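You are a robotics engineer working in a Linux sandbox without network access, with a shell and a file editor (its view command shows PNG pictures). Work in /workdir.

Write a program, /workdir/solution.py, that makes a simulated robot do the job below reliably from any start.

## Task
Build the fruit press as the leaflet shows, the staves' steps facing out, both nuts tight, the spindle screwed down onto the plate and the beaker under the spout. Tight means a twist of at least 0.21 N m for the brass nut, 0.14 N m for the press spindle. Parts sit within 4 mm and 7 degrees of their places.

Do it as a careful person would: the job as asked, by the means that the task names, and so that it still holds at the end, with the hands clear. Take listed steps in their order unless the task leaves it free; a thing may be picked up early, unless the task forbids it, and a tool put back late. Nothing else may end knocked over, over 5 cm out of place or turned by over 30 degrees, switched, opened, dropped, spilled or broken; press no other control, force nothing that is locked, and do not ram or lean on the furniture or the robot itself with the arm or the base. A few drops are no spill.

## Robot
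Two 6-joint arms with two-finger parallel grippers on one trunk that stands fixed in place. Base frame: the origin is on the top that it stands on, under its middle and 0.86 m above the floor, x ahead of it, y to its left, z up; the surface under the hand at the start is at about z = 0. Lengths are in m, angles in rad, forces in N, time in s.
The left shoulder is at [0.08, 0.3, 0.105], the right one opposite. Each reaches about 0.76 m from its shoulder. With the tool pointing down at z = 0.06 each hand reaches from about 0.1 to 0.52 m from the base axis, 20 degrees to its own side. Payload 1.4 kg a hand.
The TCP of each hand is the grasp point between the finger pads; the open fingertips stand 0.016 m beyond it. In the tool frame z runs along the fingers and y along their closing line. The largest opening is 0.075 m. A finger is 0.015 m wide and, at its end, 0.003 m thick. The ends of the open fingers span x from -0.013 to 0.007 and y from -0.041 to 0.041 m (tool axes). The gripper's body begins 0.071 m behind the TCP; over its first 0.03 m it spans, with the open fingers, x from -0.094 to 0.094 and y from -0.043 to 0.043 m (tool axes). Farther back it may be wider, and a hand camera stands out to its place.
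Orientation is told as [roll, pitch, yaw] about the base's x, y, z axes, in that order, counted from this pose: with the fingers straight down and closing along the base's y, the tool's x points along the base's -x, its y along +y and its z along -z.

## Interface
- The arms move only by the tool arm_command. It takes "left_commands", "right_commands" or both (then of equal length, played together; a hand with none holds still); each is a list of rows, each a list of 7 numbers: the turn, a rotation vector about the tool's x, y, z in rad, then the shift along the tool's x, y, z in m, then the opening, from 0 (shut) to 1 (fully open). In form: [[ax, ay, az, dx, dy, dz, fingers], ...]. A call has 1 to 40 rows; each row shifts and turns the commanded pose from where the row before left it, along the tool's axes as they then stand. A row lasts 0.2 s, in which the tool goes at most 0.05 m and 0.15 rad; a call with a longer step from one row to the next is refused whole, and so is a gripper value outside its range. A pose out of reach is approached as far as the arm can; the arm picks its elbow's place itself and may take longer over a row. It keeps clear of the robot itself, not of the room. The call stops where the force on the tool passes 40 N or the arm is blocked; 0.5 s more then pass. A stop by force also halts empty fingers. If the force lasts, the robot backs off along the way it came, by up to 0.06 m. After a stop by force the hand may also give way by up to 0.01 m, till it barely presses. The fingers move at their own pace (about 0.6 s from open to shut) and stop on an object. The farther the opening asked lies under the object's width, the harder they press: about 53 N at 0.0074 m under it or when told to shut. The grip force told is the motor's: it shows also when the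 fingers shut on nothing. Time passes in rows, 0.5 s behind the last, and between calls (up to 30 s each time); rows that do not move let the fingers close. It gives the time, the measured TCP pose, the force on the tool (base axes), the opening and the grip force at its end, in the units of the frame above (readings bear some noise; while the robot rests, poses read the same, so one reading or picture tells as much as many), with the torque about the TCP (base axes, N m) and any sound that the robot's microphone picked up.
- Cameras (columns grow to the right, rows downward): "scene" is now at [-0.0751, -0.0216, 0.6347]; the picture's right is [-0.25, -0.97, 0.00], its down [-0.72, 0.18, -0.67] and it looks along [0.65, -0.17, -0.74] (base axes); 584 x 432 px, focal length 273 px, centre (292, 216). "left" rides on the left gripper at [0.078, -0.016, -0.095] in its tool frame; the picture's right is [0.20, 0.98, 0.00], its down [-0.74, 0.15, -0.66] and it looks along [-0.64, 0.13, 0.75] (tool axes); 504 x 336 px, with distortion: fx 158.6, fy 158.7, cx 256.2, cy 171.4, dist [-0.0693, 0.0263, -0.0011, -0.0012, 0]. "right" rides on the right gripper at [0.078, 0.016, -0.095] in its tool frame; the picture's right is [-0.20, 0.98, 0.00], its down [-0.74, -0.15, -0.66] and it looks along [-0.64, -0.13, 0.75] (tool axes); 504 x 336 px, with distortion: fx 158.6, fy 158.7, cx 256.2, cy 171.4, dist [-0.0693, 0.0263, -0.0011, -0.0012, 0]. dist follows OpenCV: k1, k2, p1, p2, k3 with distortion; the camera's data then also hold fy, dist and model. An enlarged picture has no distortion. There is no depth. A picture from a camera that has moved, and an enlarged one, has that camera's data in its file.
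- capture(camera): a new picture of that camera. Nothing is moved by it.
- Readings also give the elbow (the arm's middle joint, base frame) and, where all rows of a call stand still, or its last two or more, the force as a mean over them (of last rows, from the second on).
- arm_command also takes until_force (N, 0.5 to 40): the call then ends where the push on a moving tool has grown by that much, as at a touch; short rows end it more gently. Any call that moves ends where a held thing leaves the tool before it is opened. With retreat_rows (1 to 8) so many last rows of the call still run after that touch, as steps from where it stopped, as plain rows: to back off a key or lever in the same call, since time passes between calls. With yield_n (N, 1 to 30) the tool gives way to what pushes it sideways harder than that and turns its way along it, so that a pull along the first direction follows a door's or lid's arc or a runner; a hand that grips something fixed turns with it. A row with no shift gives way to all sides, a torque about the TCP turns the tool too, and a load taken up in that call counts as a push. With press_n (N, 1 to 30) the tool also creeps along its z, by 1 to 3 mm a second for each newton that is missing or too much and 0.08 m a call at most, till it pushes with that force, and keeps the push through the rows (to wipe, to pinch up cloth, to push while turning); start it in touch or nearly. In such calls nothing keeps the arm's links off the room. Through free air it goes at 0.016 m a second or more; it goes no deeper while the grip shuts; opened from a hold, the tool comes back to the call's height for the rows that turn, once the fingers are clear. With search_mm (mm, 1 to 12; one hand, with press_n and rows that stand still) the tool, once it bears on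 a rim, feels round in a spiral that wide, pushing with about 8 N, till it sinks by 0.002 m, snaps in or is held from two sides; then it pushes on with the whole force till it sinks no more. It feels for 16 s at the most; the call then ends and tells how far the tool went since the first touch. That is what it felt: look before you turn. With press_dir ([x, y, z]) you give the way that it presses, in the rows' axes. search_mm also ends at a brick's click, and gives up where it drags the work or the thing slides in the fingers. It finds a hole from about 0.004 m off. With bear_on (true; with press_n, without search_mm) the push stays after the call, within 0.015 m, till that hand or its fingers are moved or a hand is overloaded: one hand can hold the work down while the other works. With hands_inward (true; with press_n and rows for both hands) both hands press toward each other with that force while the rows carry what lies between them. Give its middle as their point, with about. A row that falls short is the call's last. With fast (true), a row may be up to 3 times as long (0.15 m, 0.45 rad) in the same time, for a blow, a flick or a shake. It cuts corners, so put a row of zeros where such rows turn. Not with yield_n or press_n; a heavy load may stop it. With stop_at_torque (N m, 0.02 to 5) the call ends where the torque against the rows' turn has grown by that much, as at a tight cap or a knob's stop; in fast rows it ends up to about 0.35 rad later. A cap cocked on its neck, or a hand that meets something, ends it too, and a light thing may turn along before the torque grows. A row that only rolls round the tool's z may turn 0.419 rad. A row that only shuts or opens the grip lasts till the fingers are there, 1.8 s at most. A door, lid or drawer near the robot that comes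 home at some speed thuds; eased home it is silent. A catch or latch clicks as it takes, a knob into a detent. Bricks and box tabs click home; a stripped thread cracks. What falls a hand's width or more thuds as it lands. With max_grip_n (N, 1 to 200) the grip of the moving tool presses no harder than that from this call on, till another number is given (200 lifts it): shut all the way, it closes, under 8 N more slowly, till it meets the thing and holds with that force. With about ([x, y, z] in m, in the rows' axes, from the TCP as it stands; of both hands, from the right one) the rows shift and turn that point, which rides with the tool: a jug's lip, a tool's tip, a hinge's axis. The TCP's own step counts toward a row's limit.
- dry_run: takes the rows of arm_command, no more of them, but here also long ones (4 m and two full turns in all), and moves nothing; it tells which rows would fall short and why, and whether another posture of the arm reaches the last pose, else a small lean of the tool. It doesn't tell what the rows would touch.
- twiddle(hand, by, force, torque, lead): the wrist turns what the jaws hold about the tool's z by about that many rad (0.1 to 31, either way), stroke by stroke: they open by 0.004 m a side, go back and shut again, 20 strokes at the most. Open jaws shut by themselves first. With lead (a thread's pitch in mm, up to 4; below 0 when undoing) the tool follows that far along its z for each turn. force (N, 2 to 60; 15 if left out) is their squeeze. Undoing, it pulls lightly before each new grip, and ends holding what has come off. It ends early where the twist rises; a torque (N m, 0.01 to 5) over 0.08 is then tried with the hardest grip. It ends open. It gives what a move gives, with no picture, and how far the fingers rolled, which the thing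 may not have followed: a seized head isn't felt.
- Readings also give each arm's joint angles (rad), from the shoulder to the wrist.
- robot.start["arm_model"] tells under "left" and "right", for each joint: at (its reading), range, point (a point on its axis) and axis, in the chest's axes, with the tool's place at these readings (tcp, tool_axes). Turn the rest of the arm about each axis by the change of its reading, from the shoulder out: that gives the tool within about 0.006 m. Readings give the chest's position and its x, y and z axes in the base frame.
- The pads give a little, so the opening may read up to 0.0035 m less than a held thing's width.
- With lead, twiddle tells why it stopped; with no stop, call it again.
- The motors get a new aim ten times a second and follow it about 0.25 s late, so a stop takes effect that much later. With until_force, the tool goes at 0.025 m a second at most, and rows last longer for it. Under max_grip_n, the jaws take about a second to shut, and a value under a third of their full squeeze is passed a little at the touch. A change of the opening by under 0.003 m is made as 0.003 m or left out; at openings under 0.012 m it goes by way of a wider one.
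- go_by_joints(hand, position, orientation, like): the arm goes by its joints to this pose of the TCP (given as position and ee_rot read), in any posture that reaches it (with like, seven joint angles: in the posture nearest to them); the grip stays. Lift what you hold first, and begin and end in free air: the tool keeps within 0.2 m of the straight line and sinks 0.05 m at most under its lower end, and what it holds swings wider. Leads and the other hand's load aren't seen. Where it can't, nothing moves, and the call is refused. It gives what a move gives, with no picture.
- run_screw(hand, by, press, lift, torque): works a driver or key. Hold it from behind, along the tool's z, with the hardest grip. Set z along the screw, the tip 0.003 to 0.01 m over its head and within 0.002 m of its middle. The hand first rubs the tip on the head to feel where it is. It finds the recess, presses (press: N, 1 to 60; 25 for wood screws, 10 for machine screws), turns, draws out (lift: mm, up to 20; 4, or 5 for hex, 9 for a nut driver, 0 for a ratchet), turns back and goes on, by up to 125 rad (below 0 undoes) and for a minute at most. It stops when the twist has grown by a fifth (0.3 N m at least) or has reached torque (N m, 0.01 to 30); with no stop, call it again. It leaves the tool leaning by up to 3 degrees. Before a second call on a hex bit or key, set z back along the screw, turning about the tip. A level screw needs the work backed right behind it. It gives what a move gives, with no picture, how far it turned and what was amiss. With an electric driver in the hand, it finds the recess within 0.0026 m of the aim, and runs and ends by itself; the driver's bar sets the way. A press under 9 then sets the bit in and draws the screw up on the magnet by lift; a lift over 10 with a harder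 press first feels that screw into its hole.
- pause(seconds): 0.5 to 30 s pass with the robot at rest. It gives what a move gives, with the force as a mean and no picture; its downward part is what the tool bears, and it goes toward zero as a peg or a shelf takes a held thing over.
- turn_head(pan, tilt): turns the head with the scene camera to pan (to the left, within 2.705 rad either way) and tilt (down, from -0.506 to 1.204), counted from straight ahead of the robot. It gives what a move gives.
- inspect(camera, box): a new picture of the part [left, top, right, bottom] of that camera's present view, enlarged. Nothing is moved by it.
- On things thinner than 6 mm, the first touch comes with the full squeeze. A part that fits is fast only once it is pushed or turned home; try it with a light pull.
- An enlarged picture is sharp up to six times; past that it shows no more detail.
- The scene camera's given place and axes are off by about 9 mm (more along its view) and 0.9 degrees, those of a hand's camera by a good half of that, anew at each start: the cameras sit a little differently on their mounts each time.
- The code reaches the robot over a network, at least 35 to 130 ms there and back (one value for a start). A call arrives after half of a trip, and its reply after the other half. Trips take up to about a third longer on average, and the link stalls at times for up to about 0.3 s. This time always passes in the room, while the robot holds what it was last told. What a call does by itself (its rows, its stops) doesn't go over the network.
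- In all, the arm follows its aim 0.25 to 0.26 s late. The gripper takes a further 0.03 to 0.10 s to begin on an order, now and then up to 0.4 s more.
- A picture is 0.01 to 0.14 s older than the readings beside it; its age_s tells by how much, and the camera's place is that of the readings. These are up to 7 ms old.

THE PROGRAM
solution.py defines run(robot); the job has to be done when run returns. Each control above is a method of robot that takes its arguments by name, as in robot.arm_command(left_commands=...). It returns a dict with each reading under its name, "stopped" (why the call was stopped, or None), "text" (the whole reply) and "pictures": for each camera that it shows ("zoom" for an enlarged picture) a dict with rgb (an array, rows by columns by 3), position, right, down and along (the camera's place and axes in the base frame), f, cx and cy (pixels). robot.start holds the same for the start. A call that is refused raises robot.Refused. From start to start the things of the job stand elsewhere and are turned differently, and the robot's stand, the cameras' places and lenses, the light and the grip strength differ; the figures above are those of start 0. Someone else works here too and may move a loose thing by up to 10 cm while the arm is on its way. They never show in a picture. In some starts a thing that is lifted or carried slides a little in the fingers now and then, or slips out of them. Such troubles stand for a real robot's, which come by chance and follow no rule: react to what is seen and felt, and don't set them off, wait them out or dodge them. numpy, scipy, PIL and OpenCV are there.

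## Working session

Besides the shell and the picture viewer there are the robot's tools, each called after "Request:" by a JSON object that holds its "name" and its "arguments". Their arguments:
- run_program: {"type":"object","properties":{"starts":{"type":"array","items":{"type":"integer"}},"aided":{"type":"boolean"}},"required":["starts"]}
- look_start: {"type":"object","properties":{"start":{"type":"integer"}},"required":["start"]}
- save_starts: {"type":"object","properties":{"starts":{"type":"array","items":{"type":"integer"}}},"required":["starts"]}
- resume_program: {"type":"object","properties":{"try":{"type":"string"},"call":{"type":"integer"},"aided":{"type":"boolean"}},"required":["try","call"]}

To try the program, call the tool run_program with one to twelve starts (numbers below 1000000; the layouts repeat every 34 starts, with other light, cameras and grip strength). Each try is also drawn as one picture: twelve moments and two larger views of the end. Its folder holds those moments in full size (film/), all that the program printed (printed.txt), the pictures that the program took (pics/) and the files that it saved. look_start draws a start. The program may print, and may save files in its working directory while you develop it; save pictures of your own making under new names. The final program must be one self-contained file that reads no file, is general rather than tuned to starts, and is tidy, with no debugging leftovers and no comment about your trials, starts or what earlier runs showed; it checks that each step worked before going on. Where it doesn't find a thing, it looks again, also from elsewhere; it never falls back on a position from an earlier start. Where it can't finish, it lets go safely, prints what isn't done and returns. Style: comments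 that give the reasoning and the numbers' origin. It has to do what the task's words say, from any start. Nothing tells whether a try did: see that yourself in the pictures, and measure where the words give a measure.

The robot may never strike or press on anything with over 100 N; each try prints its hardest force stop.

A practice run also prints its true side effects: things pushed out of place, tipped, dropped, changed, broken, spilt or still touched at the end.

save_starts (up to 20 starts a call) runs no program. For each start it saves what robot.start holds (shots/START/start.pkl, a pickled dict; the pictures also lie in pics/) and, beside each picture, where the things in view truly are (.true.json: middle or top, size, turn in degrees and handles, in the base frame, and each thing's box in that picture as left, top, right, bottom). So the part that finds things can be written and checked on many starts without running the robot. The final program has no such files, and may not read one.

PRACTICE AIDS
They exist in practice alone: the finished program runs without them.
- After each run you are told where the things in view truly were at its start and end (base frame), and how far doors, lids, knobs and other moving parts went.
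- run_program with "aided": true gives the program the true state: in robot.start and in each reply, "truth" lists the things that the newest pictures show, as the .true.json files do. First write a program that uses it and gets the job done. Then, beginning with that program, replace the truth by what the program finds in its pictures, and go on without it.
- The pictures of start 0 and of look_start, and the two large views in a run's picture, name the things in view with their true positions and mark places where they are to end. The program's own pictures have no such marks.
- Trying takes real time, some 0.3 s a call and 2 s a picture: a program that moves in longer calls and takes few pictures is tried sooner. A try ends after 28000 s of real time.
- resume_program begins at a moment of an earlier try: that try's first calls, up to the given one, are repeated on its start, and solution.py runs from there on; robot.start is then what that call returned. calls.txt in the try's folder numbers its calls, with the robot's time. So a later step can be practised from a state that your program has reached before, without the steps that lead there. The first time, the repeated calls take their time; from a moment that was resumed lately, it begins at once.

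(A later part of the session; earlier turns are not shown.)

View /workdir/v/a.png

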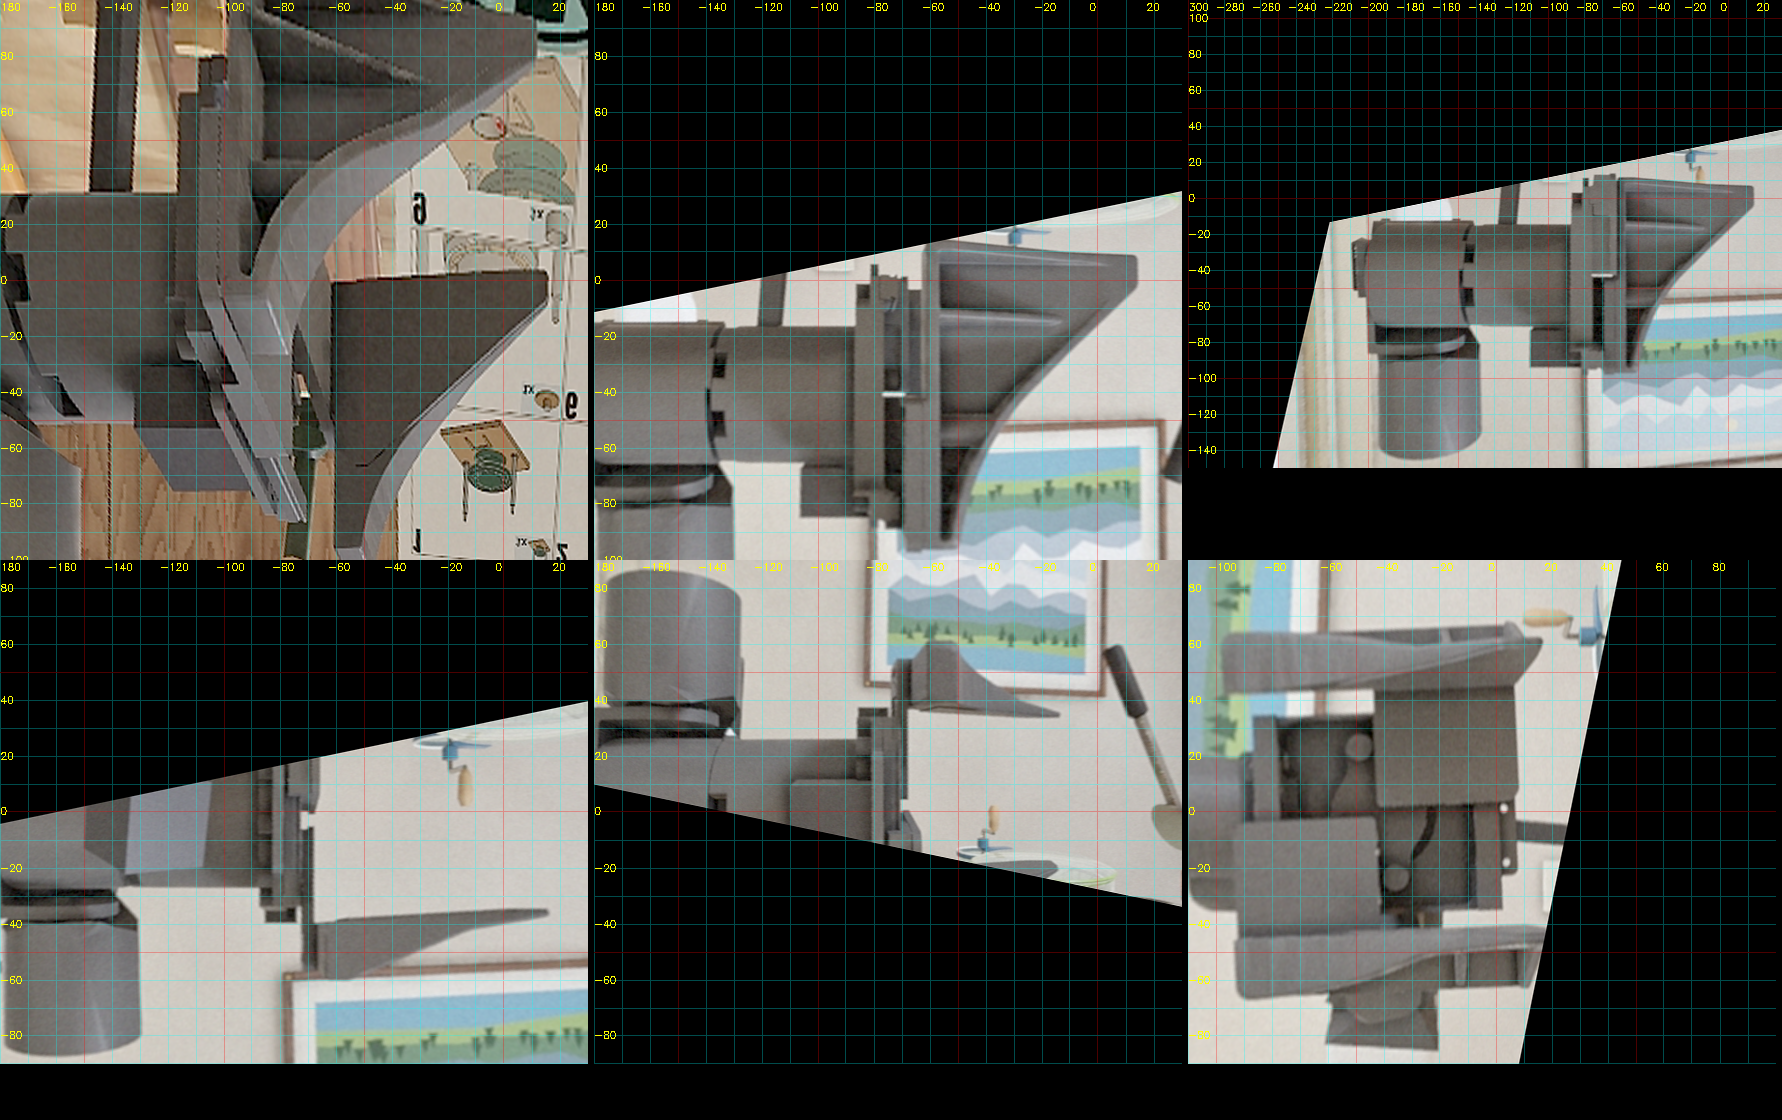

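```bash
cd /workdir; ls -la . src tools exp v | head -120; cat src/a_kin.py
```

```text
.:
total 52
drwxr-xr-x 10 agent agent 4096 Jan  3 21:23 .
drwxr-xr-x 22 root  root  4096 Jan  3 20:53 ..
drwxr-xr-x  2 agent agent 4096 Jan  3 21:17 exp
drwxr-xr-x  2 agent agent 4096 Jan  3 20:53 pics
drwxr-xr-x  8 agent agent 4096 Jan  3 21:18 runs
drwxr-xr-x 17 agent agent 4096 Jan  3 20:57 shots
-rw-r--r--  1 agent agent 7510 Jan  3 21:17 solution.py
drwxr-xr-x  2 agent agent 4096 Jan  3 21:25 src
drwxr-xr-x  3 agent agent 4096 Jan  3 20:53 start0
drwxr-xr-x  2 agent agent 4096 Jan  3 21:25 tools
drwxr-xr-x  2 agent agent 4096 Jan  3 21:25 v

exp:
total 24
drwxr-xr-x  2 agent agent 4096 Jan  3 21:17 .
drwxr-xr-x 10 agent agent 4096 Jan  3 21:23 ..
-rw-r--r--  1 agent agent 1985 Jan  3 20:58 e1.py
-rw-r--r--  1 agent agent 2949 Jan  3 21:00 e2.py
-rw-r--r--  1 agent agent 5181 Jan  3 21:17 e3.py

src:
total 36
drwxr-xr-x  2 agent agent 4096 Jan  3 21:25 .
drwxr-xr-x 10 agent agent 4096 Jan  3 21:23 ..
-rw-r--r--  1 agent agent 5694 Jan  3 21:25 a_kin.py
-rw-r--r--  1 agent agent 6155 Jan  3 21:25 b_shape.py
-rw-r--r--  1 agent agent 6585 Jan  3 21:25 d_view.py
-rw-r--r--  1 agent agent 2329 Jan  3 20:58 kin0.py

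tools:
total 60
drwxr-xr-x  2 agent agent 4096 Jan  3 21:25 .
drwxr-xr-x 10 agent agent 4096 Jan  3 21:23 ..
-rw-r--r--  1 agent agent  761 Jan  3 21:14 an1.py
-rw-r--r--  1 agent agent  500 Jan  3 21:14 an2.py
-rw-r--r--  1 agent agent 2148 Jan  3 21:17 an3.py
-rw-r--r--  1 agent agent  455 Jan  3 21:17 an4.py
-rw-r--r--  1 agent agent  959 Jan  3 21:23 c10.py
-rw-r--r--  1 agent agent 4530 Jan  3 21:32 fitdims.py
-rw-r--r--  1 agent agent  298 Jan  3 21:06 ld.py
-rw-r--r--  1 agent agent  525 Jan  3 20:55 mont.py
-rw-r--r--  1 agent agent 3689 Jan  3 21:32 pmodels.py
-rw-r--r--  1 agent agent 1991 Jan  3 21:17 rect.py
-rw-r--r--  1 agent agent 4913 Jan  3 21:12 sfm.py

v:
total 7528
drwxr-xr-x  2 agent agent    4096 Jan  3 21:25 .
drwxr-xr-x 10 agent agent    4096 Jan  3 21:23 ..
-rw-r--r--  1 agent agent 2049205 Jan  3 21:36 a.png
-rw-r--r--  1 agent agent 3000930 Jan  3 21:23 b.png
-rw-r--r--  1 agent agent 2610063 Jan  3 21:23 c.png
-rw-r--r--  1 agent agent   31317 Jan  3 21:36 dims.pkl
import itertools

import cv2
import numpy as np
from scipy.spatial import ConvexHull, cKDTree
from scipy.spatial.transform import Rotation

MM = 0.001
DEG = np.pi / 180
UP = np.array([0.0, 0.0, 1.0])
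norm = np.linalg.norm
inv = np.linalg.inv


class Trouble(Exception):
    """A step could not be done; the message says which and why."""


# ---------------------------------------------------------------- poses

def turn(vector):
    return Rotation.from_rotvec(vector).as_matrix()


def turn_of(matrix):
    return Rotation.from_matrix(matrix).as_rotvec()


def pose(rotation=np.eye(3), place=(0, 0, 0)):
    T = np.eye(4)
    T[:3, :3], T[:3, 3] = rotation, place
    return T


def shift(x=0.0, y=0.0, z=0.0):
    return pose(place=(x, y, z))


def about(axis, angle):
    """Turn about the x, y or z axis (0, 1, 2) as a pose; one for each angle of an array."""
    T = np.zeros(np.shape(angle) + (4, 4))
    i, j = (axis + 1) % 3, (axis + 2) % 3
    T[..., axis, axis] = T[..., 3, 3] = 1
    T[..., i, i] = T[..., j, j] = np.cos(angle)
    T[..., j, i] = np.sin(angle)
    T[..., i, j] = -T[..., j, i]
    return T


def rot_x(angle):
    return about(0, angle)


def rot_y(angle):
    return about(1, angle)


def rot_z(angle):
    return about(2, angle)


def apply(T, points):
    return np.asarray(points) @ T[:3, :3].T + T[:3, 3]


def unit(v):
    return v / np.maximum(norm(v, axis=-1, keepdims=True), 1e-12)


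def nudged(T, d):
    """T turned about its own origin by d[:3] and shifted by d[3:], both in the outer axes."""
    return pose(turn(d[:3]) @ T[:3, :3], T[:3, 3] + d[3:])


def gap(A, B):
    """The nudge that takes pose A to pose B."""
    return np.r_[turn_of(B[:3, :3] @ A[:3, :3].T), B[:3, 3] - A[:3, 3]]


def lean_of(T):
    return np.arccos(np.clip(T[2, 2], -1, 1))


def yaw_of(T):
    return np.arctan2(T[1, 0] - T[0, 1], T[0, 0] + T[1, 1])


def wrapped(angle):
    return (angle + np.pi) % (2 * np.pi) - np.pi


# ---------------------------------------------------------------- the arms' geometry

# Link lengths and joint ranges are those of robot.start["arm_model"], without its idle third joint.
SIDE = {"left": 1, "right": -1}
UPPER_ARM, FOREARM, WRIST = 0.264, (-0.06, 0.0, 0.245), 0.0742
TOOL = np.array([0.044, 0.0, 0.166])
JOINT_LOW = np.array([-2.583, -1.536, 0.035, -1.536, 0.035, -2.059])
JOINT_HIGH = np.array([3.019, 2.059, 3.054, 1.536, 3.107, 2.059])
FINGERS_DOWN = np.diag([-1.0, 1.0, -1.0, 1.0])
# Link, rough mass in kg and its place. Only the shape of the sag matters: its size is measured.
LINK_MASSES = [(1, 1.47, (0, 0, 0.13)), (2, 0.98, (-0.054, 0, 0.12)), (3, 0.47, (0, 0, 0.055)),
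               (4, 0.4, (0, 0, 0.03)), (5, 0.6, (0, 0, 0.085))]


def shoulder(hand):
    return np.array([0.06, 0.3 * SIDE[hand], 0.105])


def links(hand, q):
    """Poses of the six links and the tool; q may hold many postures."""
    s, q = SIDE[hand], np.moveaxis(np.asarray(q), -1, 0)
    steps = [shift(*shoulder(hand)) @ rot_z(-s * q[0]), shift(0.02) @ rot_y(q[1]),
             shift(z=UPPER_ARM) @ rot_y(q[2]), shift(*FOREARM) @ rot_y(q[3]),
             shift(z=WRIST) @ rot_x(s * (np.pi / 2 - q[4])), rot_z(-s * q[5]), shift(*TOOL)]
    return list(itertools.accumulate(steps, np.matmul))


def forward(hand, q):
    return links(hand, q)[-1]


def inverse(hand, T):
    """The elbow-up posture for each tool pose, NaN where the arm is too short."""
    s, R = SIDE[hand], T[..., :3, :3]
    x, y, z = np.moveaxis(T[..., :3, 3] - R @ TOOL - shoulder(hand), -1, 0)
    heading = np.arctan2(y, x)
    M = rot_z(-heading)[..., :3, :3] @ R
    pitch = (np.arctan2(M[..., 0, 2], M[..., 2, 2]) + 1) % (2 * np.pi) - 1
    r, z = np.hypot(x, y) - 0.02 - WRIST * np.sin(pitch), z - WRIST * np.cos(pitch)
    a, b = UPPER_ARM, norm(FOREARM)
    cosine = (r * r + z * z - a * a - b * b) / (2 * a * b)
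    bend = np.arccos(np.where(abs(cosine) < 1, cosine, np.nan))
    lift = np.arctan2(r, z) - np.arctan2(b * np.sin(bend), a + b * np.cos(bend))
    elbow = bend + np.arctan2(-FOREARM[0], FOREARM[2])
    return np.stack([-s * heading, lift, elbow, pitch - lift - elbow,
                     np.pi / 2 + s * np.arcsin(np.clip(M[..., 1, 2], -1, 1)),
                     -s * np.arctan2(M[..., 1, 0], M[..., 1, 1])], -1)


def joint_room(q):
    """How far the tightest joint is from its end; negative where out of reach."""
    return np.nan_to_num(np.minimum(q - JOINT_LOW, JOINT_HIGH - q).min(-1), nan=-1.0)


def joint_axes(hand, frames):
    s = SIDE[hand]
    return np.array([k * F[:3, i] for F, i, k in zip(frames, (2, 1, 1, 1, 0, 2), (-s, 1, 1, 1, -s, -s))])


def gravity_torques(hand, q, load=0.0):
    frames = links(hand, q)
    axes, origins = joint_axes(hand, frames), np.array([F[:3, 3] for F in frames[:6]])
    torques = np.zeros(6)
    for link, mass, place in LINK_MASSES + [(5, load, TOOL)]:
        arm = apply(frames[link], place) - origins
        torques[:link + 1] += (9.81 * mass * (axes[:, 1] * arm[:, 0] - axes[:, 0] * arm[:, 1]))[:link + 1]
    return torques


def read_pose(reply, hand):
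    rotation = Rotation.from_euler("xyz", reply[hand + "_ee_rot"]).as_matrix()
    return pose(rotation, reply[hand + "_position"]) @ FINGERS_DOWN


def read_joints(reply, hand):
    """The joint readings, refined by the tool's position, which is told with finer steps."""
    q = np.delete(np.array(reply[hand + "_joint angles"], float), 2)
    frames = links(hand, q)
    axes = joint_axes(hand, frames)
    J = np.cross(axes, frames[6][:3, 3] - np.array([F[:3, 3] for F in frames[:6]])).T
    miss = np.array(reply[hand + "_position"]) - frames[6][:3, 3]
    return q + J.T @ np.linalg.solve(J @ J.T + 0.01 * np.eye(3), miss)
```

```bash
cd /workdir; cat src/b_shape.py src/d_view.py
```

```text
# ---------------------------------------------------------------- shapes

class Hull:
    """A convex solid."""

    def __init__(self, corners):
        self.corners = np.asarray(corners, float)
        self.planes = np.unique(ConvexHull(self.corners).equations.round(7), axis=0)
        self.low, self.high = self.corners.min(0), self.corners.max(0)

    def distance(self, points):
        return (points @ self.planes[:, :3].T + self.planes[:, 3]).max(-1)

    def hides(self, points, eye):
        """Whether the solid, less a thin skin, lies between each point and the eye."""
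        a = points @ self.planes[:, :3].T + self.planes[:, 3] + 0.05 * MM
        b = self.planes[:, :3] @ eye + self.planes[:, 3] + 0.05 * MM
        t = a / np.where(a == b, 1e-12, a - b)
        return np.where(a >= b, t, 0).max(1).clip(0) < np.where(a < b, t, 1).min(1).clip(None, 1)


class Tube:
    """An upright cylinder, hollow where it has a bore."""

    def __init__(self, radius, bore, bottom, top, at):
        self.radius, self.bore, self.at = radius, bore, np.asarray(at)
        self.low, self.high = np.r_[self.at - radius, bottom], np.r_[self.at + radius, top]

    def distance(self, points):
        r = norm(points[:, :2] - self.at, axis=1)
        side = np.maximum(r - self.radius, self.bore - r) if self.bore else r - self.radius
        end = np.maximum(self.low[2] - points[:, 2], points[:, 2] - self.high[2])
        return np.where((side > 0) & (end > 0), np.hypot(side, end), np.maximum(side, end))

    def hides(self, points, eye):
        skin = 0.05 * MM
        ray, p = eye - points + 1e-12, points[:, :2] - self.at
        ends = np.array([self.low[2] + skin - points[:, 2], self.high[2] - skin - points[:, 2]]) / ray[:, 2]
        t0, t1 = ends.min(0).clip(0), ends.max(0).clip(None, 1)
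        nearest = np.clip(-(p * ray[:, :2]).sum(1) / (ray[:, :2] ** 2).sum(1), t0, t1)
        r0, r1, least = (norm(p + t[:, None] * ray[:, :2], axis=1) for t in (t0, t1, nearest))
        return (t0 < t1) & (least < self.radius - skin) & (np.maximum(r0, r1) > self.bore + skin)


class Shape:
    """Solids, for hiding and for clearance, and points along the edges that a camera sees.

    It is built in mm and kept in m. An edge point has a place, the piece of edge that it stands
    for, and a radius: that of a round side, whose outline depends on where it is seen from.
    """

    def __init__(self, spacing=2.5):
        self.spacing = spacing
        self.solids = []
        self.edges = np.zeros((0, 7))

    def line(self, a, b, radius=0.0):
        a, b = np.array(a, float), np.array(b, float)
        n = int(norm(b - a) / self.spacing + 0.637) or 1
        points = a + (np.arange(n)[:, None] + 0.5) / n * (b - a)
        for r in (radius, -radius) if radius else (0.0,):
            self.edges = np.r_[self.edges, np.c_[points, np.tile(np.r_[(b - a) / n, r], (n, 1))] * MM]

    def path(self, corners, z):
        for a, b in zip(corners, corners[1:]):
            self.line((*a, z), (*b, z))

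    def loop(self, corners, z):
        self.path([*corners, corners[0]], z)

    def circle(self, radius, z, at=(0, 0)):
        n = max(16, int(2 * np.pi * radius / self.spacing))
        a = np.arange(n) * 2 * np.pi / n
        x, y, step = radius * np.cos(a), radius * np.sin(a), 2 * np.pi / n
        ring = np.c_[x + at[0], y + at[1], np.full(n, z), -y * step, x * step, np.zeros((n, 2))]
        self.edges = np.r_[self.edges, ring * MM]

    def hull(self, corners):
        self.solids.append(Hull(np.array(corners) * MM))

    def prism(self, corners, bottom, top, seen=True):
        self.hull([(*c, z) for c in corners for z in (bottom, top)])
        if seen:
            self.loop(corners, top)
            self.loop(corners, bottom)
            for c in corners:
                self.line((*c, bottom), (*c, top))

    def box(self, x0, x1, y0, y1, bottom, top, seen=True):
        self.prism([(x0, y0), (x1, y0), (x1, y1), (x0, y1)], bottom, top, seen)

    def slab(self, x0, x1, y0, y1, bottom, top, r, seen=True):
        """A box whose edges are rounded by r."""
        corners = [(x0 + r, y0 + r), (x1 - r, y0 + r), (x1 - r, y1 - r), (x0 + r, y1 - r)]
        core = np.array([(*c, z) for c in corners for z in (bottom + r, top - r)])
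        self.hull(np.concatenate([core + d for d in np.r_[np.eye(3), -np.eye(3)] * r]))
        for a, b in zip(corners, corners[1:] + corners[:1]) if seen else ():
            for z in (bottom + r, top - r):
                self.line((*a, z), (*b, z), r)

    def tube(self, radius, bottom, top, bore=0.0, at=(0, 0), seen=True):
        self.solids.append(Tube(radius * MM, bore * MM, bottom * MM, top * MM, np.array(at) * MM))
        if seen:
            self.line((*at, bottom), (*at, top), radius)
            for z in (bottom, top):
                self.circle(radius, z, at)
                if bore:
                    self.circle(bore, z, at)

    def bounds(self):
        return np.min([s.low for s in self.solids], 0), np.max([s.high for s in self.solids], 0)

    def outline(self, eye):
        """The edge points as they lie for an eye at that place."""
        points, along, radius = self.edges[:, :3], unit(self.edges[:, 3:6]), self.edges[:, 6:]
        ray = eye - points
        ray -= along * (ray * along).sum(1, keepdims=True)
        sine = np.clip(abs(radius) / norm(ray, axis=1, keepdims=True), 0, 1)
        return points + abs(radius) * sine * unit(ray) + radius * np.sqrt(1 - sine ** 2) * np.cross(along, unit(ray))

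    def hides(self, points, eye):
        return np.any([s.hides(points, eye) for s in self.solids], 0)

    def distance(self, points, reach=0.03):
        """Distance of each point from the solids, as far as it is under reach."""
        out = np.full(len(points), reach)
        for s in self.solids:
            near = np.flatnonzero(((points > s.low - reach) & (points < s.high + reach)).all(1))
            if len(near):
                out[near] = np.minimum(out[near], s.distance(points[near]))
        return out


def polar(radius, degrees):
    return radius * np.cos(degrees * DEG), radius * np.sin(degrees * DEG)


# ---------------------------------------------------------------- pictures

def camera_pose(picture):
    u, _, v = np.linalg.svd(np.array([picture["right"], picture["down"], picture["along"]]).T)
    return pose(u @ v, picture["position"])


class View:
    """A picture without distortion, and the edges in it."""

    def __init__(self, picture, camera):
        self.camera = camera
        self.rgb = np.asarray(picture["rgb"], np.float32)
        self.smooth = cv2.GaussianBlur(self.rgb, (0, 0), 0.6)
        self.f = float(picture["f"])
        self.centre = np.array([picture["cx"], picture["cy"]]) - 0.5
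        self.size = np.array(self.rgb.shape[1::-1])
        self.maps = {}

    def pixels(self, points):
        """Pixels of points given in the camera's axes."""
        return points[..., :2] / np.maximum(points[..., 2:], 0.01) * self.f + self.centre

    def holds(self, points, border=4):
        uv = self.pixels(points)
        return (points[..., 2] > 0.02) & ((uv > border) & (uv < self.size - 1 - border)).all(-1)

    def colours(self, uv):
        uv = uv.astype(np.float32)
        return cv2.remap(self.smooth, uv[..., 0], uv[..., 1], cv2.INTER_LINEAR, borderMode=cv2.BORDER_REPLICATE)

    def crossings(self, uv, normal, reach):
        """Offsets and strengths (0 to 1) of the edges that cross each point's normal."""
        steps = np.arange(-reach - 1, reach + 1.01, 0.5)
        line = uv[:, None] + steps[:, None] * normal[:, None]
        along = normal[:, None, ::-1] * [1, -1]
        left, middle, right = (self.colours(line + k * along) for k in (-1.5, 0, 1.5))
        profile = (left + middle + right) / 3
        slope = norm(profile[:, 2:] - profile[:, :-2], axis=2)
        a, b, c = slope[:, :-2], slope[:, 1:-1], slope[:, 2:]
        # An edge counts only where it runs roughly the model's way.
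        peak = (b > a) & (b >= c) & (norm(right - left, axis=2)[:, 2:-2] / 3 < 0.5 * b + 1.5)
        offset = steps[2:-2] + 0.25 * (a - c) / np.minimum(a - 2 * b + c, -1e-6) * peak
        contrast = b / (profile[:, 2:-2].mean(2) + 40)
        strength = np.clip((contrast - 0.02) / 0.08, 0, 1) * peak
        # The cameras' sharpening leaves a faint echo beside each strong edge.
        return offset, strength * (b > 0.45 * cv2.dilate(b, np.ones((1, 13), np.uint8)))

    def agreement(self, blur):
        """For twelve directions: how clearly an edge with that normal lies within blur pixels."""
        if not self.maps:
            soft = cv2.GaussianBlur(self.rgb, (0, 0), 0.9)
            gx, gy = (cv2.Scharr(soft, cv2.CV_32F, *d) / 32 for d in ((1, 0), (0, 1)))
            xx, xy, yy = (gx * gx).sum(2), (gx * gy).sum(2), (gy * gy).sum(2)
            slope = np.sqrt(xx + yy)
            ridge = (slope / (cv2.dilate(slope, np.ones((3, 3), np.uint8)) + 1e-6)) ** 2
            strength = np.clip((slope / (soft.mean(2) + 40) - 0.012) / 0.06, 0, 1) * ridge
            angle = np.arctan2(2 * xy, xx - yy)
            self.maps[0] = np.array([strength * np.exp(5 * (np.cos(angle - np.float32(k * np.pi / 6)) - 1))
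                                     for k in range(12)])
        if blur not in self.maps:
            disc = cv2.getStructuringElement(cv2.MORPH_ELLIPSE, (2 * blur + 1,) * 2)
            self.maps[blur] = np.array([cv2.GaussianBlur(cv2.dilate(m, disc), (0, 0), 0.6 * blur) for m in self.maps[0]])
        return self.maps[blur]

    def match(self, uv, normal, blur):
        """Agreement of the picture with edge points at these pixels; 0 outside it."""
        k = np.rint(np.arctan2(normal[..., 1], normal[..., 0]) * 12 / np.pi).astype(int) % 12
        u, v = np.rint(uv[..., 0]).astype(int), np.rint(uv[..., 1]).astype(int)
        cu, cv = u.clip(0, self.size[0] - 1), v.clip(0, self.size[1] - 1)
        return self.agreement(blur)[k, cv, cu] * ((u == cu) & (v == cv))


class Outline:
    """The edge points of one shape that a view should show, in the camera's axes."""

    def __init__(self, view, shape, T, blockers, apart=2.2):
        """T and the poses of blockers, a list of (shape, pose), are in the camera's axes too."""
        local = shape.outline(inv(T)[:3, 3])
        points = apply(T, local)
        keep = np.flatnonzero(view.holds(points))
        for other, place in blockers:
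            if len(keep):
                back = inv(place)
                keep = keep[~other.hides(apply(back, points[keep]), back[:3, 3])]
        uv = view.pixels(points[keep])
        piece = (view.pixels(points[keep] + 0.01 * shape.edges[keep, 3:6] @ T[:3, :3].T) - uv) * 100
        length, normal = norm(piece, axis=1), unit(piece)[:, ::-1] * [1, -1]
        clear = length > 0.2
        if apart and len(keep) > 1:
            # Two edges that run side by side within a few pixels blur into one: leave them out.
            i, j = cKDTree(uv).query_pairs(apart + 0.5 * np.percentile(length, 90), output_type="ndarray").T
            across = abs(((uv[i] - uv[j]) * unit(normal[i] + normal[j] * np.sign(
                (normal[i] * normal[j]).sum(1))[:, None])).sum(1))
            beside = np.sqrt(np.maximum(((uv[i] - uv[j]) ** 2).sum(1) - across ** 2, 0)) < 0.3 * (length[i] + length[j])
            crowded = beside & (across > 0.3) & (across < apart) & (abs((normal[i] * normal[j]).sum(1)) > 0.9)
            clear[i[crowded]] = clear[j[crowded]] = False
        self.index = keep[clear]
        self.local, self.points = local[self.index], points[self.index]
        self.uv, self.normal = uv[clear], normal[clear]
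        self.weight = np.minimum(length[clear] / 4, 1)
        self.view = view

    def gradient(self, points):
        """Pixels along the normals for each metre that the points move."""
        z = points[:, 2:]
        return np.c_[self.normal, -(self.normal * points[:, :2] / z).sum(1)] * self.view.f / z

    def jacobian(self, T):
        """The same for a nudge of the shape's pose T."""
        points = apply(T, self.local)
        g = self.gradient(points)
        return np.c_[np.cross(points - T[:3, 3], g), g]

    def measure(self, reach):
        self.offset, self.strength = self.view.crossings(self.uv, self.normal, reach)

    def misses(self, T, scale):
        """Pixels from each point to the likeliest edge, and how far to trust that (0 to 1)."""
        moved = ((self.view.pixels(apply(T, self.local)) - self.uv) * self.normal).sum(1)
        miss = self.offset - moved[:, None]
        trust = self.strength / (1 + (miss / scale) ** 2) ** 2
        rows, best = np.arange(len(miss)), trust.argmax(1)
        return miss[rows, best], trust[rows, best]
```

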